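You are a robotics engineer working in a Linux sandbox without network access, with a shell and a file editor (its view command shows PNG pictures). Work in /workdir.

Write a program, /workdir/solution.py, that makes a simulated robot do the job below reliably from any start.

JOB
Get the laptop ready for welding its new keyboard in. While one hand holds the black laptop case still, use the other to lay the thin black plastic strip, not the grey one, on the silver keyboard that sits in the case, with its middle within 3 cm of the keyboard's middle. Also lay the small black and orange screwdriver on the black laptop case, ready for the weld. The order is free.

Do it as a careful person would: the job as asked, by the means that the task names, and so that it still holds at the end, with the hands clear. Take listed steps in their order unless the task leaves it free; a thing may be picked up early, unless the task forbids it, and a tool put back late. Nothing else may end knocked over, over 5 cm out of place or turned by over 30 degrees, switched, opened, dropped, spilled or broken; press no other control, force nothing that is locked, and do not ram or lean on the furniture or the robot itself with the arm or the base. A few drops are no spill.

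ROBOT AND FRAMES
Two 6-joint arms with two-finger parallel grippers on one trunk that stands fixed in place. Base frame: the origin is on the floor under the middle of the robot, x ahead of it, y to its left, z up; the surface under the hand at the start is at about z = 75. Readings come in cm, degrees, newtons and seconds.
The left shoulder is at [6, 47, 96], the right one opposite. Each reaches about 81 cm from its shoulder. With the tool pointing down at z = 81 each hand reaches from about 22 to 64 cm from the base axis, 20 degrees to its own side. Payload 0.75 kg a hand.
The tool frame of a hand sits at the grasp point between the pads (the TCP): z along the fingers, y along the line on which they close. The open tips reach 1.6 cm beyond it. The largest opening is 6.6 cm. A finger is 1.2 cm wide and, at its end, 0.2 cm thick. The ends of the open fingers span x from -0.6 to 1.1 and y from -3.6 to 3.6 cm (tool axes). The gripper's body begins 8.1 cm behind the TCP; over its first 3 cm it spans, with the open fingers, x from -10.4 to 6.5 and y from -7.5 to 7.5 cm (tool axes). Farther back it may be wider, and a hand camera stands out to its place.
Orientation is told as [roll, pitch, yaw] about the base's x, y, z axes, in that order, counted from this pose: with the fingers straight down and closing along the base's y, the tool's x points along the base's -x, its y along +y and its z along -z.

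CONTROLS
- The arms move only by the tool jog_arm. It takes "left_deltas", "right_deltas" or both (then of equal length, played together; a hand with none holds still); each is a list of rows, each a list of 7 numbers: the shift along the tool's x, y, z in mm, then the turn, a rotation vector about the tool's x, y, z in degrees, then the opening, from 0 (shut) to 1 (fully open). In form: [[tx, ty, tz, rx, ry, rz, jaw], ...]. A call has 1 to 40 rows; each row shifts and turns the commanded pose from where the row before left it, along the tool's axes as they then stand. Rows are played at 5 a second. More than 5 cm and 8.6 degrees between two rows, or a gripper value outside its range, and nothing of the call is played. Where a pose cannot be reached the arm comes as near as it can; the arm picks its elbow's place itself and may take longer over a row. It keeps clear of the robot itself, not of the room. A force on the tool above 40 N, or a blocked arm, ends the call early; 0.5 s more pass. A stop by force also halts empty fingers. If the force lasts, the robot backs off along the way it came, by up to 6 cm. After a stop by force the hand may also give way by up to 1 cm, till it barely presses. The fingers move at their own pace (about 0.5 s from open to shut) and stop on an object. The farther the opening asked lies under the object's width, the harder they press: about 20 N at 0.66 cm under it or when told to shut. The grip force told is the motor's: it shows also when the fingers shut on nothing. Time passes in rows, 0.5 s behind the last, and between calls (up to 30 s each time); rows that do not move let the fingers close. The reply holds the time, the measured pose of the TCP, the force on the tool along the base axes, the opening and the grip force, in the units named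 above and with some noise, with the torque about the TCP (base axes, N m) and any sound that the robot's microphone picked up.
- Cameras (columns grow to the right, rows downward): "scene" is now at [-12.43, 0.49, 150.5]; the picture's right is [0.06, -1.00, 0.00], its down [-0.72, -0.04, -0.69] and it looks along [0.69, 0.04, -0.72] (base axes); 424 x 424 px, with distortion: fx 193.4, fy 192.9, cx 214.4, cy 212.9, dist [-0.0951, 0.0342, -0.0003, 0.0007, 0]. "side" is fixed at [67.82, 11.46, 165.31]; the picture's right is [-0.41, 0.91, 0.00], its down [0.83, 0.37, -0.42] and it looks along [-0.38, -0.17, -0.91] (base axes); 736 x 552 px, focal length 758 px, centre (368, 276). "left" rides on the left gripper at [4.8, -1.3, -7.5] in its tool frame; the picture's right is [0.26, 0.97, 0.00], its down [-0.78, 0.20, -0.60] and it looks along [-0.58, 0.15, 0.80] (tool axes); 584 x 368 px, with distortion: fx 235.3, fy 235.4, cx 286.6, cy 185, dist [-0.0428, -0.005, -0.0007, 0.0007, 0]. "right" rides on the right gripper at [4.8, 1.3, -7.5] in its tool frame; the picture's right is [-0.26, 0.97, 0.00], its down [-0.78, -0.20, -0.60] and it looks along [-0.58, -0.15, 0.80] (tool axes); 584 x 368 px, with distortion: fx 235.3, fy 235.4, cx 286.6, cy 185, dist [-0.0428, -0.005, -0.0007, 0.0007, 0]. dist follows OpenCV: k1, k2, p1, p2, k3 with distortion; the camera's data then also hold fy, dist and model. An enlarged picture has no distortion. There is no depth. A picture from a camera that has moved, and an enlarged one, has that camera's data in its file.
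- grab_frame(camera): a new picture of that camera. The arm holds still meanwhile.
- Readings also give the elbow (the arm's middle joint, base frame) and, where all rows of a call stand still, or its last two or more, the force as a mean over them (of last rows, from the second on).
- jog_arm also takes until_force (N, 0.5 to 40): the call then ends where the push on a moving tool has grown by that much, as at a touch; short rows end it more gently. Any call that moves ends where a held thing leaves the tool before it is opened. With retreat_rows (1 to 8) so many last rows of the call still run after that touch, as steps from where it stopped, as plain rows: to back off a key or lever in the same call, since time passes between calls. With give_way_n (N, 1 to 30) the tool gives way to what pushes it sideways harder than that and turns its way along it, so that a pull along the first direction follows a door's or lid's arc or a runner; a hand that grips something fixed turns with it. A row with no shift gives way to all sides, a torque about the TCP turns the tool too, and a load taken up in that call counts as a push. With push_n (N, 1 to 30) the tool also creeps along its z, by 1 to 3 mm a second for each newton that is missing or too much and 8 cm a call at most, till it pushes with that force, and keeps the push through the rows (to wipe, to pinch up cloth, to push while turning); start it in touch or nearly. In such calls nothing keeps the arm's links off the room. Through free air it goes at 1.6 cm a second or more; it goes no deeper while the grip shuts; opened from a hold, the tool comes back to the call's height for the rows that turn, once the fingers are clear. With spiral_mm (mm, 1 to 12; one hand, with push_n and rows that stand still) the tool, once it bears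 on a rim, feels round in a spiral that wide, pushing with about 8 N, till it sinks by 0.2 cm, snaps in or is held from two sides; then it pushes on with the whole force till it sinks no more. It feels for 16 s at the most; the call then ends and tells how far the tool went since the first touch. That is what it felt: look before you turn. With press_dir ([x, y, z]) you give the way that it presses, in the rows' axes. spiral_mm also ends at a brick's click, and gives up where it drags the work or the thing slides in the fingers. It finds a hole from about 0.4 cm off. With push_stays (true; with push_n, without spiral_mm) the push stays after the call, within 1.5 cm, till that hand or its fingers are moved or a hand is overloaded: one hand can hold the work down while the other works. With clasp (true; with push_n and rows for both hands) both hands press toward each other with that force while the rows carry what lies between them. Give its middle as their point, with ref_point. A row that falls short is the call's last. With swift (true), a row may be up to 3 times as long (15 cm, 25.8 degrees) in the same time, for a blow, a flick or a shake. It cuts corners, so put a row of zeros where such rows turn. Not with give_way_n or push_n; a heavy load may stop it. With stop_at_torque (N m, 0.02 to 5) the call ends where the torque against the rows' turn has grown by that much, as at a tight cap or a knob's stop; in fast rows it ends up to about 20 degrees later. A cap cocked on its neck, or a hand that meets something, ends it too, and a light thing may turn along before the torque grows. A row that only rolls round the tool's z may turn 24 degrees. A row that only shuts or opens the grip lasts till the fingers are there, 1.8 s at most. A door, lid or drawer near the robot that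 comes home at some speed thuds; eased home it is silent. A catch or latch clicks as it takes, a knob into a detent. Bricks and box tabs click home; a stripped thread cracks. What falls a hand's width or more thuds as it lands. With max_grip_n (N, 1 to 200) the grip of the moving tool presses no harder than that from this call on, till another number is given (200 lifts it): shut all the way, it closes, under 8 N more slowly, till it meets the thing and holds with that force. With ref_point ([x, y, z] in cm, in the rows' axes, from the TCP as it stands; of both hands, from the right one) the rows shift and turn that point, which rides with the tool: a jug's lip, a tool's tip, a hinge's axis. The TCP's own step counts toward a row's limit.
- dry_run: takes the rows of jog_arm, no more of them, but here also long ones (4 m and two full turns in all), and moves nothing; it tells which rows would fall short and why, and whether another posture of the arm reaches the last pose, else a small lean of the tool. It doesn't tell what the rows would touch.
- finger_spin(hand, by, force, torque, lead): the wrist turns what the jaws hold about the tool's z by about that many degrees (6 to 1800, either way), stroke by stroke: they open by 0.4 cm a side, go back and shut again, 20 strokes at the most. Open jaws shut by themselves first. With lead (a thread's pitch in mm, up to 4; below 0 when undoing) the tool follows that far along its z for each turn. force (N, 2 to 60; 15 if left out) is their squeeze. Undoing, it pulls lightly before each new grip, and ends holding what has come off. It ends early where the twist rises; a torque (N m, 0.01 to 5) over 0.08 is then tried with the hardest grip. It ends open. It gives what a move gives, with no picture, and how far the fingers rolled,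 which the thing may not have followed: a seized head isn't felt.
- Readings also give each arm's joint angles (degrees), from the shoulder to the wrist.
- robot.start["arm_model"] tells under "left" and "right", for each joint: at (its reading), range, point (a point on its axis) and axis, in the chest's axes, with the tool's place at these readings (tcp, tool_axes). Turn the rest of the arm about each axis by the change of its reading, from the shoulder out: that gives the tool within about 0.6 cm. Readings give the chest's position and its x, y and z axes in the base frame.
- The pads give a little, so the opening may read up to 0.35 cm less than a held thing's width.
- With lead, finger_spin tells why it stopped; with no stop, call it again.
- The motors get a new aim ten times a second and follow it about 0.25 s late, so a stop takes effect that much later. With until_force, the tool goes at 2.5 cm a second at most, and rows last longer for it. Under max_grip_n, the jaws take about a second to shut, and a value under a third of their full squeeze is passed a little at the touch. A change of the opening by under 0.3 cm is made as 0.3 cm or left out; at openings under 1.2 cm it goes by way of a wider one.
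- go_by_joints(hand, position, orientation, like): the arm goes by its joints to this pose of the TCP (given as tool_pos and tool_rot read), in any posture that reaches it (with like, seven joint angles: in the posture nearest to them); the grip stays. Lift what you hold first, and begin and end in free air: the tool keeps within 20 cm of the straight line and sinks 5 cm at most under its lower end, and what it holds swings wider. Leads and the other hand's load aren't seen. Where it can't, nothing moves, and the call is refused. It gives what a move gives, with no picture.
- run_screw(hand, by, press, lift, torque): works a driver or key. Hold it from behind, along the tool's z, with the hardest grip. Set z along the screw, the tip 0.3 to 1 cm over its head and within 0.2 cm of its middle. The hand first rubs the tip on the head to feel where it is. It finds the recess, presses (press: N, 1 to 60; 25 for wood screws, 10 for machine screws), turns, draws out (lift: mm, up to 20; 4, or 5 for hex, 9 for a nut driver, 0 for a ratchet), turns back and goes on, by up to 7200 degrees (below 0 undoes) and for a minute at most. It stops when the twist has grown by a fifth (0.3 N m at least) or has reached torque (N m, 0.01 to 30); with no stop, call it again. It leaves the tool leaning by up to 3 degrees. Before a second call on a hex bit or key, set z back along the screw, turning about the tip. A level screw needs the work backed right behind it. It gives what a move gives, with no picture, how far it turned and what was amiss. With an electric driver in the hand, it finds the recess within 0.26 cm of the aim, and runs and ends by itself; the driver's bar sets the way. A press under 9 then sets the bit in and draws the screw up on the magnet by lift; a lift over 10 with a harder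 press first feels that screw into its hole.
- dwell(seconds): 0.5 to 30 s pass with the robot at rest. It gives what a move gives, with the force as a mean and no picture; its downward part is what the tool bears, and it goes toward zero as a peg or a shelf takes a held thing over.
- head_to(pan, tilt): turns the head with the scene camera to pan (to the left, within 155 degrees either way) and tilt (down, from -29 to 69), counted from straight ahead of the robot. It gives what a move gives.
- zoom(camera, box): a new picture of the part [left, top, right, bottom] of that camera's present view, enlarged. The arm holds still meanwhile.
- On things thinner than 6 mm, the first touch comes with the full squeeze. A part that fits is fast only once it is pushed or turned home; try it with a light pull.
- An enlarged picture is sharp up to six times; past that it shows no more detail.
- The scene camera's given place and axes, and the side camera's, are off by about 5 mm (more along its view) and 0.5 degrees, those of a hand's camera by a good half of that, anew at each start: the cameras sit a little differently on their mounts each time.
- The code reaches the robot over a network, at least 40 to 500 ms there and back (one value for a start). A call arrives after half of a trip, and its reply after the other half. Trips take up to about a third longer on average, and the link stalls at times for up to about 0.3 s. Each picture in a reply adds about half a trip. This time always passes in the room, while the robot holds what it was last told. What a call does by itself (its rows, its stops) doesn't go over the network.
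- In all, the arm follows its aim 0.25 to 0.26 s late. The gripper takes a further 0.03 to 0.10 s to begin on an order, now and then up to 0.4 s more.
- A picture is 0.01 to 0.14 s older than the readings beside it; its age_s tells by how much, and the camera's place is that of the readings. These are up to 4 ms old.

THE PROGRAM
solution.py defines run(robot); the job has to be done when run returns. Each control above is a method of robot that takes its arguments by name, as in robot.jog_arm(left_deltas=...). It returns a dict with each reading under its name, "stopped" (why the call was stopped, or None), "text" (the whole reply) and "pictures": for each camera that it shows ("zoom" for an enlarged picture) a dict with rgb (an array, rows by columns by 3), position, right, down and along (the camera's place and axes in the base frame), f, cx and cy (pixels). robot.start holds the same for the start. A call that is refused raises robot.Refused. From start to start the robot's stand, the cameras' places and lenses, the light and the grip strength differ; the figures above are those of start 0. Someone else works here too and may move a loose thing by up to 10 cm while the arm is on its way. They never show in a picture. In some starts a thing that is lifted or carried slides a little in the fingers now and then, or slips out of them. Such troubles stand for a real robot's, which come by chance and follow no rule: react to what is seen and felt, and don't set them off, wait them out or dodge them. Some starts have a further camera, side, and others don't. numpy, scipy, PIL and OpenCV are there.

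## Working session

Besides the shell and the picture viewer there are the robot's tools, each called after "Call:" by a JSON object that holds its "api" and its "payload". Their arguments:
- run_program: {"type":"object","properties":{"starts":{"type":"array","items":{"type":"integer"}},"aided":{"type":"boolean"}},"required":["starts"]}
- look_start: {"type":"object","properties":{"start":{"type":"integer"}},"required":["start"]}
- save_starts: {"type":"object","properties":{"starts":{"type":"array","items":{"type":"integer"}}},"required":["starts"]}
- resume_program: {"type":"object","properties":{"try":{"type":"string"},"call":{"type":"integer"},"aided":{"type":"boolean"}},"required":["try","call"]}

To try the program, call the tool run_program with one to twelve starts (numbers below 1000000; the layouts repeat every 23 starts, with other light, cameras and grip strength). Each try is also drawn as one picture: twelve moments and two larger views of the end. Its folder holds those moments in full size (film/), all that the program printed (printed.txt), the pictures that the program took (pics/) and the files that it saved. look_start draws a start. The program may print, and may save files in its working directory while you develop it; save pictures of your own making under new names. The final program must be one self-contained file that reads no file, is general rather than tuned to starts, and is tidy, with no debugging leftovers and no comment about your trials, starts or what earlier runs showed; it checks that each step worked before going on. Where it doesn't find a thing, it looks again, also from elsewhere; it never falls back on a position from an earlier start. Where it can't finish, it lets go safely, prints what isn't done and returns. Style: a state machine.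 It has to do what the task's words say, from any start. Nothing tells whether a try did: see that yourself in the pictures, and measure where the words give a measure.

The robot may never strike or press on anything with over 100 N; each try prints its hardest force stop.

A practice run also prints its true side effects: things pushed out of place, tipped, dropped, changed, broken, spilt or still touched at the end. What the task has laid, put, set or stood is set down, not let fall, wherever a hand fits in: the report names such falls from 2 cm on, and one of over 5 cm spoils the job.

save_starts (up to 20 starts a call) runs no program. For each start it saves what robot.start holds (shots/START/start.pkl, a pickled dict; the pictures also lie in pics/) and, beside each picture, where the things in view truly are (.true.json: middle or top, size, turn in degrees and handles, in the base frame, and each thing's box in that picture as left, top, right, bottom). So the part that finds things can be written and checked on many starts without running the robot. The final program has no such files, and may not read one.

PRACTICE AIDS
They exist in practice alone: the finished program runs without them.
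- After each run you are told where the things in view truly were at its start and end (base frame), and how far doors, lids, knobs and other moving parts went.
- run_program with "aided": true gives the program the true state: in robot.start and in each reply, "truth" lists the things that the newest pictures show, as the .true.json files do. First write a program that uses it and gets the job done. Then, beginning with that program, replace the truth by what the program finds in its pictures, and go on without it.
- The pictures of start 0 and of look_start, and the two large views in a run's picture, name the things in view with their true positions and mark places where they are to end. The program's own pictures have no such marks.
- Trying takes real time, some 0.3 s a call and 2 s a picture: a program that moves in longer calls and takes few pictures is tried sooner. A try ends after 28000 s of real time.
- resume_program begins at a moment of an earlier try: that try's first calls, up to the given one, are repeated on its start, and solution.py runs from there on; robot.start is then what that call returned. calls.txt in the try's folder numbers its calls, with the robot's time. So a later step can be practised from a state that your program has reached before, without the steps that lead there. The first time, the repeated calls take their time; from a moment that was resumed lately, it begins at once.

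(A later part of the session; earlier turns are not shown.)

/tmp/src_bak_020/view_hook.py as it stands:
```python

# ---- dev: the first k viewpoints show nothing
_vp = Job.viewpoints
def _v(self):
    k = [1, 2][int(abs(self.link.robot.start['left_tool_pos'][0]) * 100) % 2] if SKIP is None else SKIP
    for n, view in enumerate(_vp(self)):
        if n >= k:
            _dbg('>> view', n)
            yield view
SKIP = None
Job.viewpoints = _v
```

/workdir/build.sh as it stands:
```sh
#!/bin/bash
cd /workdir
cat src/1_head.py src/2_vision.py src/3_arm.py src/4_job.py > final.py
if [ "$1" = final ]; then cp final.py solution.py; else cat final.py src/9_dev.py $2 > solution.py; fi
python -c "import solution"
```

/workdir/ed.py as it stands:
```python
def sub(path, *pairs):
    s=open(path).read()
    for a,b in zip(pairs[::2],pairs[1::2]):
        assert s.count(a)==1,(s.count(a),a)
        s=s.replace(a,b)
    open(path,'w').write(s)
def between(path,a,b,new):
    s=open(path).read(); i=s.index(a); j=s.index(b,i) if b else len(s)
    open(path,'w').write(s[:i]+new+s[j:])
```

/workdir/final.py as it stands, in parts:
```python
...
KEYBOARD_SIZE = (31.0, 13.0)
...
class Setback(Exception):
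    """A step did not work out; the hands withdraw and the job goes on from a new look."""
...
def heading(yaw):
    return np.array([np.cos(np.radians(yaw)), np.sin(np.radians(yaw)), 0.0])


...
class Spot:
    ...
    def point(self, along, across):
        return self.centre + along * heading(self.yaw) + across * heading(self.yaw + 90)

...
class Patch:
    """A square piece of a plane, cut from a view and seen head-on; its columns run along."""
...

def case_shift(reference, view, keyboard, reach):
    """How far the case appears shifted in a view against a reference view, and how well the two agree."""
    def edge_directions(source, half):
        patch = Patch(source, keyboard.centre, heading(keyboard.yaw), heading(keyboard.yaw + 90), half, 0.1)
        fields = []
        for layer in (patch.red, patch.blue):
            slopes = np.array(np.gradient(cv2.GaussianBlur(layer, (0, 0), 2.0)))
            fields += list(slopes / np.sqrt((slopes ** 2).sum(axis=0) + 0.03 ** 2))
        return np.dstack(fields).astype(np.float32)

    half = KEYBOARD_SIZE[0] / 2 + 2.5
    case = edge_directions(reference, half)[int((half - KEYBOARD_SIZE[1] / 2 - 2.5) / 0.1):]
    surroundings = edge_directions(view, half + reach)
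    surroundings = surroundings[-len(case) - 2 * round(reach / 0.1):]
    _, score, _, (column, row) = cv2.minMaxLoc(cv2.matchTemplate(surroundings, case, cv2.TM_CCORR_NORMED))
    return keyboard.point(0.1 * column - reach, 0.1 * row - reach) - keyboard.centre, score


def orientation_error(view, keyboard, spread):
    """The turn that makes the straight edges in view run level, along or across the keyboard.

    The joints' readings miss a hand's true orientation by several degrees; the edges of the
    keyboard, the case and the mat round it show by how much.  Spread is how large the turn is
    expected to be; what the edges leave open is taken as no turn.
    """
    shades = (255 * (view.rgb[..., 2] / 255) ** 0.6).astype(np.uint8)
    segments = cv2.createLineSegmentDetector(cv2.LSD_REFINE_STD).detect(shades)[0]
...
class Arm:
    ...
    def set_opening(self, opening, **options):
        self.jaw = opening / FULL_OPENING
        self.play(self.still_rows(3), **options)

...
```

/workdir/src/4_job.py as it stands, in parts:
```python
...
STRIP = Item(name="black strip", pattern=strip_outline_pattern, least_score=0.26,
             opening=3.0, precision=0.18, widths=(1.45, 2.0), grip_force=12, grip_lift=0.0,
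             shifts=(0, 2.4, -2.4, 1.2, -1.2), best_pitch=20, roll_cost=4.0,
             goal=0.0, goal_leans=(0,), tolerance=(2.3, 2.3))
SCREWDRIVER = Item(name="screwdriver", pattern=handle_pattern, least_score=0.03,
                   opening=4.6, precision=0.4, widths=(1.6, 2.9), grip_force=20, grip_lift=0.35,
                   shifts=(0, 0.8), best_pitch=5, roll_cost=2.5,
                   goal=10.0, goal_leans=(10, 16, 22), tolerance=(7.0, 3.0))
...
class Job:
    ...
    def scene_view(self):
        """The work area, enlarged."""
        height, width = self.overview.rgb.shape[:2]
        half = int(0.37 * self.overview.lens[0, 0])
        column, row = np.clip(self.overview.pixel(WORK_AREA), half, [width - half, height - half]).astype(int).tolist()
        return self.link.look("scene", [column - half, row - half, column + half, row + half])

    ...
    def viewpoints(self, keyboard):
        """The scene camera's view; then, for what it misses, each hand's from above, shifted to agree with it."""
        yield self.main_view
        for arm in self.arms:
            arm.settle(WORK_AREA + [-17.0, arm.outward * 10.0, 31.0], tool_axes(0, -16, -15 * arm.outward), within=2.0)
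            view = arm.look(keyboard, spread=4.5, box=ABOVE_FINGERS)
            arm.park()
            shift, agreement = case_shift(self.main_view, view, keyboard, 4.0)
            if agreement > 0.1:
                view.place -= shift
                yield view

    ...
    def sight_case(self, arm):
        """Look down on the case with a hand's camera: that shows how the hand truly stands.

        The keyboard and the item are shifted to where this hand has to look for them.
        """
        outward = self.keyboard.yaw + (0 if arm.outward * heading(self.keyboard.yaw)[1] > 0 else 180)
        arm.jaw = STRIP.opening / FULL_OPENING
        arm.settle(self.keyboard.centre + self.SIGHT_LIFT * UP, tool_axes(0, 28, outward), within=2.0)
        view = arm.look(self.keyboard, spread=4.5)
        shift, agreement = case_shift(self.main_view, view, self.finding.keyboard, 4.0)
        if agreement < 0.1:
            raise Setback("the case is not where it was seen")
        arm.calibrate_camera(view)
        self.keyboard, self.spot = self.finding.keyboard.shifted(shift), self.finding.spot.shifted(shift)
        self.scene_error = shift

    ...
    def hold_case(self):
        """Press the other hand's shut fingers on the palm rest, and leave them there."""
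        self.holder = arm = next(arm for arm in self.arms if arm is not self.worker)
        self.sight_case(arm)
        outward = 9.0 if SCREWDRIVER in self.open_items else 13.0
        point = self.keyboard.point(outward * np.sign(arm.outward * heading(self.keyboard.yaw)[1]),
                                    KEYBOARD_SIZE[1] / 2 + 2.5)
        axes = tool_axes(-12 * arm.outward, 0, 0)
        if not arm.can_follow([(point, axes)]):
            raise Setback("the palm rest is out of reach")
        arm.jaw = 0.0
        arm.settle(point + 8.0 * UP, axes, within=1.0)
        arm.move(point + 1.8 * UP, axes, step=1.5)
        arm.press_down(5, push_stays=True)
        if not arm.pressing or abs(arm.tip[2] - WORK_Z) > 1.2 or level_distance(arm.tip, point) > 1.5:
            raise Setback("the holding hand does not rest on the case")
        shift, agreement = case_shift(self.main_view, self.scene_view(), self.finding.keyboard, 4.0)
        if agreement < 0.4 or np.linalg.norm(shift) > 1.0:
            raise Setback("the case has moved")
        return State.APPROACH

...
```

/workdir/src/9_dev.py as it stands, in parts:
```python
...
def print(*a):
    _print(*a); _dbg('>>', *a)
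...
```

```bash
cd /workdir && cat > /tmp/e2.py <<'EOF'
import sys; sys.path.insert(0,'/workdir')
from ed import sub, between
between('src/2_vision.py','def case_shift(','def orientation_error(','''def case_shift(reference, view, keyboard, reach=4.0, step=0.1):
    """How far the case appears shifted in a view against a reference view, and how well the two agree.

    It may also appear a little larger or smaller, since a camera's height is known only roughly.
    """
    def edge_directions(source, half, scale):
        along, across = scale * heading(keyboard.yaw), scale * heading(keyboard.yaw + 90)
        patch, fields = Patch(source, keyboard.centre, along, across, half, step), []
        for layer in (patch.red, patch.blue):
            slopes = np.array(np.gradient(cv2.GaussianBlur(layer, (0, 0), 2.0)))
            fields += list(slopes / np.sqrt((slopes ** 2).sum(axis=0) + 0.03 ** 2))
        beyond_case = round((KEYBOARD_SIZE[0] - KEYBOARD_SIZE[1]) / 2 / step)
        return np.dstack(fields).astype(np.float32)[beyond_case:]

    half_case = KEYBOARD_SIZE[0] / 2 + 2.5
    case, fits = edge_directions(reference, half_case, 1.0), []
    for scale in np.linspace(0.9, 1.1, 11):
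        surroundings = edge_directions(view, half_case + reach, scale)
        _, score, _, place = cv2.minMaxLoc(cv2.matchTemplate(surroundings, case, cv2.TM_CCORR_NORMED))
        fits.append((score, *(scale * (step * np.array(place) - reach))))
    score, along, across = max(fits)
    return keyboard.point(along, across) - keyboard.centre, score


''')
sub('src/4_job.py',
"""case_shift(self.main_view, view, keyboard, 4.0)
            if agreement > 0.1:""","""case_shift(self.main_view, view, keyboard)
            if agreement > 0.15:""",
"""case_shift(self.main_view, view, self.finding.keyboard, 4.0)
        if agreement < 0.1:""","""case_shift(self.main_view, view, self.finding.keyboard)
        if agreement < 0.15:""",
"self.scene_view(), self.finding.keyboard, 4.0)","self.scene_view(), self.finding.keyboard)")
EOF
python /tmp/e2.py && ./build.sh dev && cat > t_shift4.py <<'EOF'
import pickle,glob,sys,numpy as np
import final as F
def mk(cls,d):
    o=cls.__new__(cls); o.__dict__.update(d); return o
H=[];S=[]
for f in sorted(glob.glob('runs/02[3-9]*/rec.pkl')):
    for k,e in enumerate(pickle.load(open(f,'rb'))):
        if e[0]=='shift':
            sh,s=F.case_shift(mk(F.View,e[1]),mk(F.View,e[2]),mk(F.Spot,e[3]))
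            (H if e[2]['place'][2]<140 else S).append((s,e[4][1],*(sh-e[4][0])[:2],np.linalg.norm(sh)))
for A in (H,S):
    A=np.array(A); print(len(A),A.min(0).round(2),A.max(0).round(2))
EOF
python t_shift4.py; cat src/look_hook.py; awk 'length>120{print FILENAME": "FNR": "length}' final.py; python -m pyflakes final.py 2>&1 | head; wc -l final.py
```

```text
67 [ 0.34  0.13 -0.21 -0.59  0.1 ] [0.46 0.45 0.26 0.5  1.77]
21 [0.65 0.65 0.   0.   0.  ] [0.72 0.72 0.   0.   0.  ]

# ---- dev: lookout poses
def _r(self):
    for arm in self.arms: arm.park()
    self.scene_view(WORK_AREA)
    for side in (1, -1): self.scene_view(WORK_AREA + [8.0, side * 18.0, 0.0])
    for arm in self.arms:
        for tip, pitch in (([30, arm.outward * 6, 112], -12), ([32, arm.outward * 6, 103], -20)):
            try:
                arm.settle(np.array(tip, float), tool_axes(0, pitch, -15 * arm.outward), within=2.0)
                self.link.look(arm.side)
                self.link.look_closer(arm.side, [120, 0, 464, 150])
            except Setback as e: print(e)
        arm.park()
Job.run = _r
python3.13: No module named pyflakes
967 final.py
```

```bash
cd /workdir && cat src/view_hook.py && cat > src/late_hook.py <<'EOF'

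# ---- dev: let each item go just above its goal once; use the hands' lookout views in the second survey
_set_down, _vp = Job.set_down, Job.viewpoints
def _s(self):
    if self.attempts[self.item] == 1:
        self.worker.set_opening(self.item.opening)
        self.worker.set_opening(0.0)
        raise Setback('DEV drop above the goal')
    return _set_down(self)
def _v(self, keyboard):
    views = _vp(self, keyboard)
    if self.attempts[STRIP] == 2 and self.attempts[SCREWDRIVER] == 0:
        yield from list(views)
    else:
        yield from views
Job.set_down, Job.viewpoints = _s, _v
EOF
./build.sh dev src/late_hook.py
```

```text
# ---- dev: the scene view shows no item; the first keyboard search fails
_vp = Job.viewpoints
def _v(self, keyboard):
    for n, view in enumerate(_vp(self, keyboard)):
        if n >= 1:
            _dbg('>> view', n)
            yield view
Job.viewpoints = _v
_s2, _first = search, [True]
def search(view, pattern, *a):
    sp = _s2(view, pattern, *a)
    if pattern is keyboard_pattern and _first[0]:
        _first[0] = False; sp.score = 0
    return sp
```

Call:
{"api": "run_program", "payload": {"starts": [119,120,124,125]}}

```text
start 119: the program ran to its end; ended at 470 s after 248 calls; force stops 3, the hardest at 48 N; side effects: none; picture: runs/025_start119/film.png
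truly, at the start (base frame, cm): black plastic strip middle [47.2, 11.9, 75.7], turned -106.0 degrees; laptop top case middle [32.1, 9.0, 75.6], turned -90.0 degrees; new laptop keyboard middle [35.2, 9.3, 75.6], turned -90.0 degrees; small screwdriver middle [56.1, -4.5, 76.7], turned 84.0 degrees; keyboard flat lead end middle [37.0, -3.5, 78.3], turned to -0.0 degrees (shut -25.0, open 150.0); keyboard flat lead middle [31.7, -5.3, 77.8], turned to -0.1 degrees (shut -25.0, open 150.0); pliers middle [29.9, -17.2, 75.8], turned -178.0 degrees; silicone repair mat middle [40.7, 8.3, 75.4], turned -90.0 degrees; green soldering iron middle [31.1, 35.0, 76.3], turned -72.0 degrees; second parts box lid middle [53.0, 21.6, 75.9], turned to -0.0 degrees (shut 0.0, open 186.0); steel pry tool middle [45.4, 5.6, 75.4], turned -92.0 degrees; first parts box lid middle [53.0, 26.1, 75.9], turned to -0.0 degrees (shut 0.0, open 186.0); steel bracket middle [43.5, 34.2, 75.1], turned -90.0 degrees; tweezers arm middle [52.0, 0.4, 76.1], turned to -0.0 degrees (shut 0.0, open 3.0); steel tweezers middle [52.0, -0.1, 75.6], turned -94.0 degrees; grey plastic strip middle [53.2, 10.9, 75.6], turned -97.0 degrees
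truly, at the end (base frame, cm): black plastic strip middle [35.2, 9.2, 75.9], turned -91.0 degrees; laptop top case middle [32.1, 9.4, 75.6], turned -90.0 degrees; new laptop keyboard middle [35.2, 9.7, 75.6], turned -90.0 degrees; small screwdriver middle [25.1, 13.8, 76.5], turned 94.0 degrees; green soldering iron middle [31.1, 35.0, 76.3], turned -72.0 degrees; thermometer switch middle [36.2, -45.3, 78.1], turned to -12.0 degrees (shut -12.0, open 12.0); tip thermometer middle [41.0, -43.0, 76.6], turned -90.0 degrees; steel bracket middle [43.5, 34.2, 75.1], turned -90.0 degrees; pliers middle [29.9, -17.2, 75.8], turned -178.0 degrees; big flat screwdriver middle [26.7, -56.4, 76.2], turned -90.0 degrees; old laptop keyboard middle [46.0, -28.1, 75.3], turned 2.0 degrees; small wooden brush middle [51.0, -28.0, 75.9], turned -165.0 degrees; first parts box lid middle [53.1, 26.2, 75.9], turned to -0.0 degrees (shut 0.0, open 186.0); second parts box lid middle [53.1, 21.7, 75.9], turned to -0.0 degrees (shut 0.0, open 186.0); sponge middle [55.0, -41.0, 76.6]; keyboard flat lead middle [32.0, -5.0, 77.3], turned to -9.2 degrees (shut -25.0, open 150.0)
truly, parts that move: keyboard flat lead end turns from -25 (shut) to 150 (open) degrees: -0 at the start, -2.4 to -0 on the way, -2.4 at the end; keyboard flat lead turns from -25 (shut) to 150 (open) degrees: -0.1 at the start, -9.2 to -0.1 on the way, -9.2 at the end; second parts box lid turns from 0 (shut) to 186 (open) degrees: -0 at the start, -0 to -0 on the way, -0 at the end; first parts box lid turns from 0 (shut) to 186 (open) degrees: -0 at the start, -0 to -0 on the way, -0 at the end; tweezers arm turns from 0 (shut) to 3 (open) degrees: -0 at the start, -0 to -0 on the way, -0 at the end; thermometer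 switch turns from -12 (shut) to 12 (open) degrees: -12 at the start, -12 to -12 on the way, -12 at the end; third parts box lid turns from 0 (shut) to 186 (open) degrees: 185.8 at the start, 185.8 to 185.9 on the way, 185.8 at the end
The left hand goes for the black strip.
CARRY: jog_arm was stopped: stopped in row 3 (left hand): the held thing left the tool; the commanded pose is now the measured one
The left hand goes for the black strip.
ALIGN: the black strip is not where it was seen
The left hand goes for the black strip.
ALIGN: the black strip is not where it was seen
The left hand goes for the black strip.
The fingers missed the black strip and try another point.
ALIGN: jog_arm was stopped: stopped in row 1 (left hand): the force on the tool passed its limit at 40 N (the readings are from after the stop) (hand on the other arm); the commanded pose is now the measured one
The left hand goes for the black strip.
ALIGN: jog_arm was stopped: stopped in row 3 (left hand): the force on the tool passed its limit at 48 N (the readings are from after the stop) (hand on the other arm); the commanded pose is now the measured one
The left hand goes for the black strip.
The fingers missed the black strip and try another point.
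ALIGN: the fingers do not come to rest over the black strip
The left hand goes for the black strip.
The fingers missed the black strip and try another point.
ALIGN: jog_arm was stopped: stopped in row 4 (left hand): the force on the tool passed its limit at 40 N (the readings are from after the stop) (hand on the other arm); the commanded pose is now the measured one
The right hand goes for the screwdriver.
SET_DOWN: DEV drop above the goal
The left hand goes for the screwdriver.
Not done: the black strip is not known to be laid in its place.

start 120: the program ran to its end; ended at 225 s after 112 calls; force stops 0; side effects: none; picture: runs/025_start120/film.png
truly, at the start (base frame, cm): black plastic strip middle [47.2, 6.8, 75.7], turned -106.0 degrees; laptop top case middle [32.1, 4.0, 75.6], turned -90.0 degrees; new laptop keyboard middle [35.2, 4.3, 75.6], turned -90.0 degrees; small screwdriver middle [56.1, -9.5, 76.7], turned 84.0 degrees; silicone repair mat middle [40.7, 3.3, 75.4], turned -90.0 degrees; second parts box lid middle [53.0, 16.6, 75.9], turned to -0.0 degrees (shut 0.0, open 186.0); keyboard flat lead end middle [37.0, -8.6, 78.3], turned to -0.0 degrees (shut -25.0, open 150.0); keyboard flat lead middle [31.7, -10.4, 77.8], turned to -0.1 degrees (shut -25.0, open 150.0); first parts box lid middle [53.0, 21.1, 75.9], turned to -0.0 degrees (shut 0.0, open 186.0); green soldering iron middle [31.1, 30.0, 76.3], turned -72.0 degrees; steel bracket middle [43.5, 29.2, 75.1], turned -90.0 degrees; steel pry tool middle [45.4, 0.6, 75.4], turned -92.0 degrees; grey plastic strip middle [53.2, 5.8, 75.6], turned -97.0 degrees; pliers middle [29.9, -22.2, 75.8], turned -178.0 degrees; third parts box lid middle [60.0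, 12.5, 75.5], turned to 185.6 degrees (shut 0.0, open 186.0); tweezers arm middle [52.0, -4.6, 76.1], turned to -0.0 degrees (shut 0.0, open 3.0)
truly, at the end (base frame, cm): black plastic strip middle [35.0, 4.9, 75.9], turned -90.0 degrees; laptop top case middle [32.1, 4.2, 75.6], turned -90.0 degrees; new laptop keyboard middle [35.2, 4.5, 75.6], turned -90.0 degrees; small screwdriver middle [25.5, 8.9, 76.5], turned 92.0 degrees; green soldering iron middle [31.1, 30.0, 76.3], turned -72.0 degrees; pliers middle [29.9, -22.2, 75.8], turned -178.0 degrees; steel bracket middle [43.5, 29.2, 75.1], turned -90.0 degrees; old laptop keyboard middle [46.0, -33.1, 75.3], turned 2.0 degrees; tip thermometer middle [41.0, -48.0, 76.6], turned -90.0 degrees; keyboard flat lead middle [31.9, -10.2, 77.5], turned to -4.9 degrees (shut -25.0, open 150.0); small wooden brush middle [51.0, -33.0, 75.9], turned -165.0 degrees; big flat screwdriver middle [26.7, -61.4, 76.2], turned -90.0 degrees; keyboard flat lead end middle [37.2, -8.4, 77.6], turned to -1.2 degrees (shut -25.0, open 150.0); first parts box lid middle [53.1, 21.2, 75.9], turned to -0.0 degrees (shut 0.0, open 186.0); second parts box lid middle [53.1, 16.7, 75.9], turned to -0.0 degrees (shut 0.0, open 186.0); sponge middle [55.0, -46.0, 76.6]
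truly, parts that move: second parts box lid turns from 0 (shut) to 186 (open) degrees: -0 at the start, -0 to -0 on the way, -0 at the end; keyboard flat lead end turns from -25 (shut) to 150 (open) degrees: -0 at the start, -1.2 to -0 on the way, -1.2 at the end; keyboard flat lead turns from -25 (shut) to 150 (open) degrees: -0.1 at the start, -4.9 to -0.1 on the way, -4.9 at the end; first parts box lid turns from 0 (shut) to 186 (open) degrees: -0 at the start, -0 to -0 on the way, -0 at the end; third parts box lid turns from 0 (shut) to 186 (open) degrees: 185.6 at the start, 185.6 to 185.8 on the way, 185.8 at the end; tweezers arm turns from 0 (shut) to 3 (open) degrees: -0 at the start, -0 to -0 on the way, -0 at the end; thermometer switch turns from -12 (shut) to 12 (open) degrees: -12 at the start, -12 to -12 on the way, -12 at the end
The left hand goes for the black strip.
SET_DOWN: DEV drop above the goal
The left hand goes for the black strip.
The right hand goes for the screwdriver.
SET_DOWN: DEV drop above the goal
The left hand goes for the screwdriver.
Done: the strip lies on the keyboard and the screwdriver on the case.

start 124: the program ran to its end; ended at 222 s after 108 calls; force stops 0; side effects: none; picture: runs/025_start124/film.png
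truly, at the start (base frame, cm): black plastic strip middle [52.2, 6.8, 75.7], turned -106.0 degrees; laptop top case middle [37.1, 4.0, 75.6], turned -90.0 degrees; new laptop keyboard middle [40.2, 4.3, 75.6], turned -90.0 degrees; small screwdriver middle [61.1, -9.5, 76.7], turned 84.0 degrees; keyboard flat lead middle [36.7, -10.4, 77.8], turned to -0.1 degrees (shut -25.0, open 150.0); keyboard flat lead end middle [42.0, -8.6, 78.3], turned to -0.0 degrees (shut -25.0, open 150.0); pliers middle [34.9, -22.2, 75.8], turned -178.0 degrees; steel pry tool middle [50.4, 0.6, 75.4], turned -92.0 degrees; silicone repair mat middle [45.7, 3.3, 75.4], turned -90.0 degrees; tweezers arm middle [57.0, -4.6, 76.1], turned to -0.0 degrees (shut 0.0, open 3.0); steel tweezers middle [57.0, -5.1, 75.6], turned -94.0 degrees; green soldering iron middle [36.1, 30.0, 76.3], turned -72.0 degrees; old laptop keyboard middle [51.0, -33.1, 75.3], turned 2.0 degrees; grey plastic strip middle [58.2, 5.8, 75.6], turned -97.0 degrees; steel bracket middle [48.5, 29.2, 75.1], turned -90.0 degrees; small wooden brush middle [56.0, -33.0, 75.9], turned -165.0 degrees
truly, at the end (base frame, cm): black plastic strip middle [40.0, 4.7, 75.9], turned -89.0 degrees; laptop top case middle [37.1, 4.2, 75.6], turned -90.0 degrees; new laptop keyboard middle [40.3, 4.5, 75.6], turned -90.0 degrees; small screwdriver middle [29.9, 9.5, 76.4], turned 92.0 degrees; green soldering iron middle [36.1, 30.0, 76.3], turned -72.0 degrees; pliers middle [34.9, -22.2, 75.8], turned -178.0 degrees; thermometer switch middle [41.2, -50.3, 78.1], turned to -12.0 degrees (shut -12.0, open 12.0); steel bracket middle [48.5, 29.2, 75.1], turned -90.0 degrees; tip thermometer middle [46.0, -48.0, 76.6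], turned -90.0 degrees; old laptop keyboard middle [51.0, -33.1, 75.3], turned 2.0 degrees; keyboard flat lead middle [37.0, -10.2, 77.5], turned to -5.0 degrees (shut -25.0, open 150.0); big flat screwdriver middle [31.7, -61.4, 76.2], turned -90.0 degrees; small wooden brush middle [56.0, -33.0, 75.9], turned -165.0 degrees; keyboard flat lead end middle [42.2, -8.4, 77.6], turned to -1.2 degrees (shut -25.0, open 150.0); first parts box lid middle [58.1, 21.2, 75.9], turned to -0.0 degrees (shut 0.0, open 186.0); sponge middle [60.0, -46.0, 76.6]
truly, parts that move: keyboard flat lead turns from -25 (shut) to 150 (open) degrees: -0.1 at the start, -5 to -0.1 on the way, -5 at the end; keyboard flat lead end turns from -25 (shut) to 150 (open) degrees: -0 at the start, -1.2 to -0 on the way, -1.2 at the end; tweezers arm turns from 0 (shut) to 3 (open) degrees: -0 at the start, -0 to -0 on the way, -0 at the end; thermometer switch turns from -12 (shut) to 12 (open) degrees: -12 at the start, -12 to -12 on the way, -12 at the end; first parts box lid turns from 0 (shut) to 186 (open) degrees: -0 at the start, -0 to -0 on the way, -0 at the end; second parts box lid turns from 0 (shut) to 186 (open) degrees: -0 at the start, -0 to -0 on the way, -0 at the end; third parts box lid turns from 0 (shut) to 186 (open) degrees: 185.6 at the start, 185.6 to 185.8 on the way, 185.8 at the end
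The left hand goes for the black strip.
CARRY: jog_arm was stopped: stopped in row 3 (left hand): the held thing left the tool; the commanded pose is now the measured one
The left hand goes for the black strip.
The right hand goes for the screwdriver.
SET_DOWN: DEV drop above the goal
The left hand goes for the screwdriver.
Done: the strip lies on the keyboard and the screwdriver on the case.

start 125: the program ran to its end; ended at 610 s after 269 calls; force stops 0; side effects: none; picture: runs/025_start125/film.png
truly, at the start (base frame, cm): black plastic strip middle [47.2, 11.8, 75.7], turned -106.0 degrees; laptop top case middle [32.1, 9.0, 75.6], turned -90.0 degrees; new laptop keyboard middle [35.2, 9.3, 75.6], turned -90.0 degrees; small screwdriver middle [56.1, -4.5, 76.7], turned 84.0 degrees; keyboard flat lead end middle [37.0, -3.6, 78.3], turned to -0.0 degrees (shut -25.0, open 150.0); keyboard flat lead middle [31.7, -5.4, 77.8], turned to -0.1 degrees (shut -25.0, open 150.0); pliers middle [29.9, -17.2, 75.8], turned -178.0 degrees; green soldering iron middle [31.1, 35.0, 76.3], turned -72.0 degrees; steel pry tool middle [45.4, 5.6, 75.4], turned -92.0 degrees; steel bracket middle [43.5, 34.2, 75.1], turned -90.0 degrees; tweezers arm middle [52.0, 0.4, 76.1], turned to -0.0 degrees (shut 0.0, open 3.0); silicone repair mat middle [40.7, 8.3, 75.4], turned -90.0 degrees; steel tweezers middle [52.0, -0.1, 75.6], turned -94.0 degrees; first parts box lid middle [53.0, 26.1, 75.9], turned to -0.0 degrees (shut 0.0, open 186.0); second parts box lid middle [53.0, 21.6, 75.9], turned to -0.0 degrees (shut 0.0, open 186.0); old laptop keyboard middle [46.0, -28.1, 75.3], turned 2.0 degrees
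truly, at the end (base frame, cm): black plastic strip middle [34.7, 9.3, 75.9], turned -91.0 degrees; laptop top case middle [31.7, 9.5, 75.6], turned -91.0 degrees; new laptop keyboard middle [34.8, 9.8, 75.6], turned -91.0 degrees; small screwdriver middle [25.0, 14.1, 76.5], turned 94.0 degrees; green soldering iron middle [31.1, 35.0, 76.3], turned -72.0 degrees; thermometer switch middle [36.2, -45.3, 78.1], turned to -12.0 degrees (shut -12.0, open 12.0); tip thermometer middle [41.0, -43.0, 76.6], turned -90.0 degrees; steel bracket middle [43.5, 34.2, 75.1], turned -90.0 degrees; pliers middle [29.9, -17.2, 75.8], turned -178.0 degrees; old laptop keyboard middle [46.0, -28.1, 75.3], turned 2.0 degrees; big flat screwdriver middle [26.7, -56.4, 76.2], turned -90.0 degrees; small wooden brush middle [51.0, -28.0, 75.9], turned -165.0 degrees; first parts box lid middle [53.0, 26.3, 75.9], turned to -0.0 degrees (shut 0.0, open 186.0); second parts box lid middle [53.0, 21.8, 75.9], turned to -0.0 degrees (shut 0.0, open 186.0); keyboard flat lead middle [31.5, -4.9, 77.3], turned to -9.6 degrees (shut -25.0, open 150.0); sponge middle [55.0, -41.0, 76.6]
truly, parts that move: keyboard flat lead end turns from -25 (shut) to 150 (open) degrees: -0 at the start, -2.5 to -0 on the way, -2.5 at the end; keyboard flat lead turns from -25 (shut) to 150 (open) degrees: -0.1 at the start, -9.6 to -0.1 on the way, -9.6 at the end; tweezers arm turns from 0 (shut) to 3 (open) degrees: -0 at the start, -0 to -0 on the way, -0 at the end; first parts box lid turns from 0 (shut) to 186 (open) degrees: -0 at the start, -0 to -0 on the way, -0 at the end; second parts box lid turns from 0 (shut) to 186 (open) degrees: -0 at the start, -0 to -0 on the way, -0 at the end; thermometer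 switch turns from -12 (shut) to 12 (open) degrees: -12 at the start, -12 to -12 on the way, -12 at the end; third parts box lid turns from 0 (shut) to 186 (open) degrees: 185.8 at the start, 185.8 to 185.9 on the way, 185.8 at the end
The left hand goes for the black strip.
CARRY: jog_arm was stopped: stopped in row 4 (left hand): the held thing left the tool; the commanded pose is now the measured one
The left hand goes for the black strip.
ALIGN: the black strip is not where it was seen
The left hand goes for the black strip.
ALIGN: the fingers do not come to rest over the black strip
RECOVER: the right arm does not get to its aim
RECOVER: the right arm does not get to its aim
RECOVER: the right arm does not get to its aim
The left hand goes for the black strip.
ALIGN: the black strip is not where it was seen
The left hand goes for the black strip.
ALIGN: the black strip is not where it was seen
The left hand goes for the black strip.
ALIGN: jog_arm was stopped: stopped in row 1 (left hand): the arm was blocked (hand on the other arm); the commanded pose is now the measured one
The left hand goes for the black strip.
ALIGN: the black strip is not where it was seen
The right hand goes for the screwdriver.
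SET_DOWN: DEV drop above the goal
The left hand goes for the screwdriver.
CARRY: jog_arm was stopped: stopped in row 1 (left hand): the held thing left the tool; the commanded pose is now the measured one
The left hand goes for the screwdriver.
Not done: the black strip is not known to be laid in its place.
```

```bash
cd /workdir && python summ.py 025 && grep -n -E "^>>|press_down<hold_case|plan|strip_outline|grab_frame" runs/025_start119/out.txt | cut -c1-230 | sed -n 1,75p
```

```text
== 025_start119
h.37 b.80(47.8,12.7,73) P(0,0,20) 
L:strip c.38 c.68 c.39 P(0,0,20) o.62 o.56 W1.68@77.55 [CARRY: jog_arm was stopped: stopped in row 3 (left hand): the held ] h.37 d.83(36.0,9.6,89) P(0,0,20) 
L:strip c.39 c.69 c.37 P(0,-6,5) o.43 o.27 o.25 [ALIGN: the black strip is not where it was seen] c.75 c.57 h.38 d.83(36.0,9.6,89) P(2.4,0,20) 
L:strip c.38 c.70 c.38 P(2.4,-6,10) o.36 o.13 [ALIGN: the black strip is not where it was seen] h.38 d.82(36.0,9.6,89) P(-2.4,0,20) 
L:strip c.37 c.69 c.38 P(-2.4,-6,5) o.44 o.44 N o.42 W0.0@78.48 [The fingers missed the black strip and try another point.] P(1.2,0,20) [ALIGN: jog_arm was stopped: stopped in row 1 (left hand): the force] h.37 d.81(36.0,9.7,89) P(-1.2,0,20) 
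L:strip c.37 c.69 c.36 P(-1.2,-9,5) o.48 o.41 o.40 [ALIGN: jog_arm was stopped: stopped in row 3 (left hand): the force] h.37 d.78(36.0,9.8,89) P(0,0,20) 
L:strip c.38 c.69 c.38 P(0,-6,0) o.43 o.34 N o.34 N o.36 W0.0@79.95 [The fingers missed the black strip and try another point.] P(2.4,0,20) o.48 o.29 o.28 o.28 o.29 o.28 o.27 o.27 [ALIGN: the fingers do not come to rest over the black strip] h.38 d.76(35.9,9.8,89) P(-2.4,0,20) 
L:strip c.37 c.69 c.38 P(-2.4,-6,0) o.45 o.49 N o.45 W0.0@78.01 [The fingers missed the black strip and try another point.] P(1.2,0,20) o.57 o.39 [ALIGN: jog_arm was stopped: stopped in row 4 (left hand): the force] h.38 d.74(35.9,9.8,88) P(0,0,25) 
R:screw c.37 P(0,0,25) h.18 h.05 W2.38@78.52 [SET_DOWN: DEV drop above the goal] h.48 d.74(35.9,9.8,89) P(0,0,5) 
L:screw c.38 P(0,0,5) h.39 P(0,0,0) h.27 N h.29 W2.35@78.08 h.49 d.74(35.9,9.7,89) [Not done: the black strip is not known to be laid in its place.]
== 025_start120
h.34 b.80(46.9,7.7,71) P(0,0,20) 
L:strip c.38 c.64 c.43 P(0,0,20) o.62 o.55 W1.68@77.66 [SET_DOWN: DEV drop above the goal] h.35 d.78(35.0,4.9,88) P(0,0,20) 
L:strip c.42 c.65 c.39 P(0,0,20) o.50 o.47 W1.68@77.66 c.70 c.67 h.35 d.79(34.6,5.7,90) P(0,0,20) 
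R:screw c.42 P(0,0,15) h.24 h.18 N h.13 W2.35@77.95 [SET_DOWN: DEV drop above the goal] h.54 d.79(34.6,5.7,90) P(0,0,0) 
L:screw c.41 P(0,0,5) h.38 P(0,0,0) h.34 N h.37 N h.38 W2.33@78.01 h.56 d.78(34.7,5.7,90) [Done: the strip lies on the keyboard and the screwdriver on the cas]
== 025_start124
h.32 b.74(51.3,7.7,73) P(0,0,20) 
L:strip c.43 c.72 c.39 P(0,-3,25) o.60 o.50 W1.7@77.06 [CARRY: jog_arm was stopped: stopped in row 3 (left hand): the held ] h.33 d.89(39.8,5.2,89) P(0,0,20) 
L:strip c.45 c.73 c.44 P(0,0,20) o.50 o.35 o.52 o.53 W1.68@77.28 c.71 c.77 h.31 d.90(39.2,5.1,91) P(0,6,25) 
R:screw c.43 P(0,6,25) h.22 h.16 W2.32@77.69 [SET_DOWN: DEV drop above the goal] h.50 d.91(39.2,5.1,91) P(0,0,5) 
L:screw c.44 P(0,0,5) h.21 h.22 W2.37@77.92 h.50 d.90(39.3,5.1,91) [Done: the strip lies on the keyboard and the screwdriver on the cas]
== 025_start125
h.47 b.79(46.1,11.5,73) P(0,0,20) 
L:strip c.38 c.69 c.40 P(0,0,20) o.60 o.55 N o.54 W1.69@77.52 [CARRY: jog_arm was stopped: stopped in row 4 (left hand): the held ] h.48 d.72(34.1,8.4,89) P(0,0,20) 
L:strip c.39 c.69 c.41 P(0,-3,15) o.25 [ALIGN: the black strip is not where it was seen] c.73 c.60 h.47 d.71(34.1,8.5,89) P(2.4,0,20) 
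L:strip c.39 c.68 c.39 P(2.4,0,20) o.36 o.34 o.35 o.33 o.29 o.31 o.33 o.32 [ALIGN: the fingers do not come to rest over the black strip] [RECOVER: the right arm does not get to its aim] [RECOVER: the right arm does not get to its aim] [RECOVER: the right arm does not get to its aim] h.47 d.69(33.6,8.6,89) P(0,0,20) 
L:strip c.34 c.68 c.37 P(0,0,20) o.20 [ALIGN: the black strip is not where it was seen] h.47 d.69(33.7,8.6,88) P(2.4,0,20) 
L:strip c.33 c.68 c.34 P(2.4,0,20) o.39 o.27 o.23 [ALIGN: the black strip is not where it was seen] h.47 d.69(33.7,8.7,88) P(0,0,20) 
L:strip c.34 c.68 c.34 P(0,0,20) [ALIGN: jog_arm was stopped: stopped in row 1 (left hand): the arm w] h.48 d.67(33.6,8.7,86) P(2.4,0,20) 
L:strip c.34 c.67 c.37 P(2.4,-12,0) o.37 o.10 [ALIGN: the black strip is not where it was seen] h.48 d.68(33.6,8.8,86) P(0,9,15) 
R:screw c.34 P(0,9,10) h.21 P(0,0,20) h.13 N h.13 W2.32@78.18 [SET_DOWN: DEV drop above the goal] h.62 d.68(33.6,8.8,87) P(0,0,0) 
L:screw c.36 P(0,0,5) h.37 P(0,0,0) h.25 N h.30 N h.29 W2.36@77.76 [CARRY: jog_arm was stopped: stopped in row 1 (left hand): the held ] h.63 d.68(33.6,8.8,87) P(0.8,0,0) 
L:screw c.37 P(0.8,0,0) h.35 h.48 N h.46 W2.36@77.75 h.62 d.69(33.6,8.8,87) [Not done: the black strip is not known to be laid in its place.]
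9:   plan left 73 Grip(shift=0, roll=0, pitch=20, goal_lean=0)
10:>> The left hand goes for the black strip.
13:#5 grab_frame {'camera': 'right'}
20:#8 t=17.6 press_down<hold_case<<module> r n=8 p=[25.61, 0.45, 77.44] r=[15.1, 3.3, -5.9] F=[-1.2, -3.7, 13.5] w=0.0 {'push_n': 5, 'push_stays': True} 
21:#9 t=19.8 press_down<hold_case<<module> r n=8 p=[25.61, 0.45, 77.45] r=[15.1, 3.3, -5.9] F=[-1.1, -2.4, 9.6] w=0.0 {'push_n': 5, 'push_stays': True} 
26:#12 grab_frame {'camera': 'left'}
29:   plan left 73 Grip(shift=0, roll=0, pitch=20, goal_lean=0)
32:#14 grab_frame {'camera': 'left'}
34:   strip_outline_pattern [47.51 12.42 75.7 ] yaw=73.0 s=0.62
37:#16 grab_frame {'camera': 'left'}
39:   strip_outline_pattern [47.47 12.37 75.7 ] yaw=73.0 s=0.56
48:>> CARRY: jog_arm was stopped: stopped in row 3 (left hand): the held thing left the tool; the commanded pose is now the measured one
64:   plan left -91 Grip(shift=0, roll=0, pitch=20, goal_lean=0)
65:>> The left hand goes for the black strip.
68:#31 grab_frame {'camera': 'right'}
75:#34 t=70.9 press_down<hold_case<<module> r n=8 p=[25.82, 0.07, 77.46] r=[15.4, 3.5, -5.8] F=[-0.9, -0.9, 13.3] w=0.0 {'push_n': 5, 'push_stays': True} 
76:#35 t=73.1 press_down<hold_case<<module> r n=8 p=[25.82, 0.07, 77.46] r=[15.4, 3.5, -5.8] F=[1.2, 1.8, 9.7] w=0.0 {'push_n': 5, 'push_stays': True} 
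81:#38 grab_frame {'camera': 'left'}
84:   plan left -91 Grip(shift=0, roll=-6, pitch=5, goal_lean=0)
87:#40 grab_frame {'camera': 'left'}
89:   strip_outline_pattern [35.45  8.86 75.7 ] yaw=-91.0 s=0.43
92:#42 grab_frame {'camera': 'left'}
94:   strip_outline_pattern [35.53  8.26 75.7 ] yaw=-91.0 s=0.27
97:#44 grab_frame {'camera': 'left'}
99:   strip_outline_pattern [35.5   8.23 75.7 ] yaw=-91.8 s=0.25
100:>> ALIGN: the black strip is not where it was seen
129:   plan left -91 Grip(shift=2.4, roll=0, pitch=20, goal_lean=0)
130:>> The left hand goes for the black strip.
133:#58 grab_frame {'camera': 'right'}
140:#61 t=125.1 press_down<hold_case<<module> r n=8 p=[25.9, -0.14, 77.46] r=[15.4, 3.7, -6.3] F=[2.3, 1.8, 12.8] w=0.0 {'push_n': 5, 'push_stays': True} 
141:#62 t=127.2 press_down<hold_case<<module> r n=8 p=[25.9, -0.14, 77.46] r=[15.4, 3.7, -6.3] F=[1.3, 0.4, 10.3] w=0.0 {'push_n': 5, 'push_stays': True} 
146:#65 grab_frame {'camera': 'left'}
149:   plan left -91 Grip(shift=2.4, roll=-6, pitch=10, goal_lean=0)
152:#67 grab_frame {'camera': 'left'}
154:   strip_outline_pattern [35.46  8.59 75.7 ] yaw=-91.0 s=0.36
157:#69 grab_frame {'camera': 'left'}
159:   strip_outline_pattern [35.48  9.61 75.7 ] yaw=-91.0 s=0.13
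160:>> ALIGN: the black strip is not where it was seen
175:   plan left -91 Grip(shift=-2.4, roll=0, pitch=20, goal_lean=0)
176:>> The left hand goes for the black strip.
179:#77 grab_frame {'camera': 'right'}
186:#80 t=165.7 press_down<hold_case<<module> r n=8 p=[26.15, 0.13, 77.46] r=[15.4, 3.5, -6.3] F=[1.0, 0.3, 13.1] w=0.0 {'push_n': 5, 'push_stays': True} 
187:#81 t=167.9 press_down<hold_case<<module> r n=8 p=[26.15, 0.13, 77.46] r=[15.4, 3.5, -6.3] F=[-1.7, -2.5, 10.6] w=0.0 {'push_n': 5, 'push_stays': True} 
192:#84 grab_frame {'camera': 'left'}
195:   plan left -91 Grip(shift=-2.4, roll=-6, pitch=5, goal_lean=0)
198:#86 grab_frame {'camera': 'left'}
200:   strip_outline_pattern [35.43  8.89 75.7 ] yaw=-90.2 s=0.44
203:#88 grab_frame {'camera': 'left'}
205:   strip_outline_pattern [35.52  8.89 75.7 ] yaw=-90.2 s=0.44
207:#90 grab_frame {'camera': 'left'}
209:   strip_outline_pattern [35.43  8.86 75.7 ] yaw=-91.0 s=0.42
212:>> The fingers missed the black strip and try another point.
218:   plan left -91 Grip(shift=1.2, roll=0, pitch=20, goal_lean=0)
224:>> ALIGN: jog_arm was stopped: stopped in row 1 (left hand): the force on the tool passed its limit at 40 N (the readings are from after the stop) (hand on the other arm); the commanded pose is now the measured one
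239:   plan left -91 Grip(shift=-1.2, roll=0, pitch=20, goal_lean=0)
240:>> The left hand goes for the black strip.
243:#106 grab_frame {'camera': 'right'}
250:#109 t=220.5 press_down<hold_case<<module> r n=8 p=[26.1, 0.07, 77.47] r=[15.3, 3.4, -6.2] F=[0.8, 1.0, 12.9] w=0.0 {'push_n': 5, 'push_stays': True} 
251:#110 t=222.7 press_down<hold_case<<module> r n=8 p=[26.11, 0.07, 77.47] r=[15.3, 3.4, -6.2] F=[-2.0, -2.4, 11.0] w=0.0 {'push_n': 5, 'push_stays': True} 
256:#113 grab_frame {'camera': 'left'}
259:   plan left -91 Grip(shift=-1.2, roll=-9, pitch=5, goal_lean=0)
262:#115 grab_frame {'camera': 'left'}
264:   strip_outline_pattern [35.43  8.97 75.7 ] yaw=-91.0 s=0.48
267:#117 grab_frame {'camera': 'left'}
269:   strip_outline_pattern [35.52  8.84 75.7 ] yaw=-91.8 s=0.41
272:#119 grab_frame {'camera': 'left'}
274:   strip_outline_pattern [35.58  8.87 75.7 ] yaw=-91.8 s=0.40
276:>> ALIGN: jog_arm was stopped: stopped in row 3 (left hand): the force on the tool passed its limit at 48 N (the readings are from after the stop) (hand on the other arm); the commanded pose is now the measured one
293:   plan left -91 Grip(shift=0, roll=0, pitch=20, goal_lean=0)
294:>> The left hand goes for the black strip.
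297:#129 grab_frame {'camera': 'right'}
304:#132 t=265.8 press_down<hold_case<<module> r n=8 p=[25.95, 0.21, 77.48] r=[15.1, 3.9, -6.0] F=[-0.1, -1.9, 12.5] w=0.0 {'push_n': 5, 'push_stays': True} 
305:#133 t=268.0 press_down<hold_case<<module> r n=8 p=[25.95, 0.21, 77.48] r=[15.2, 3.9, -6.1] F=[1.1, 0.9, 9.8] w=0.0 {'push_n': 5, 'push_stays': True} 
310:#136 grab_frame {'camera': 'left'}
313:   plan left -91 Grip(shift=0, roll=-6, pitch=0, goal_lean=0)
```

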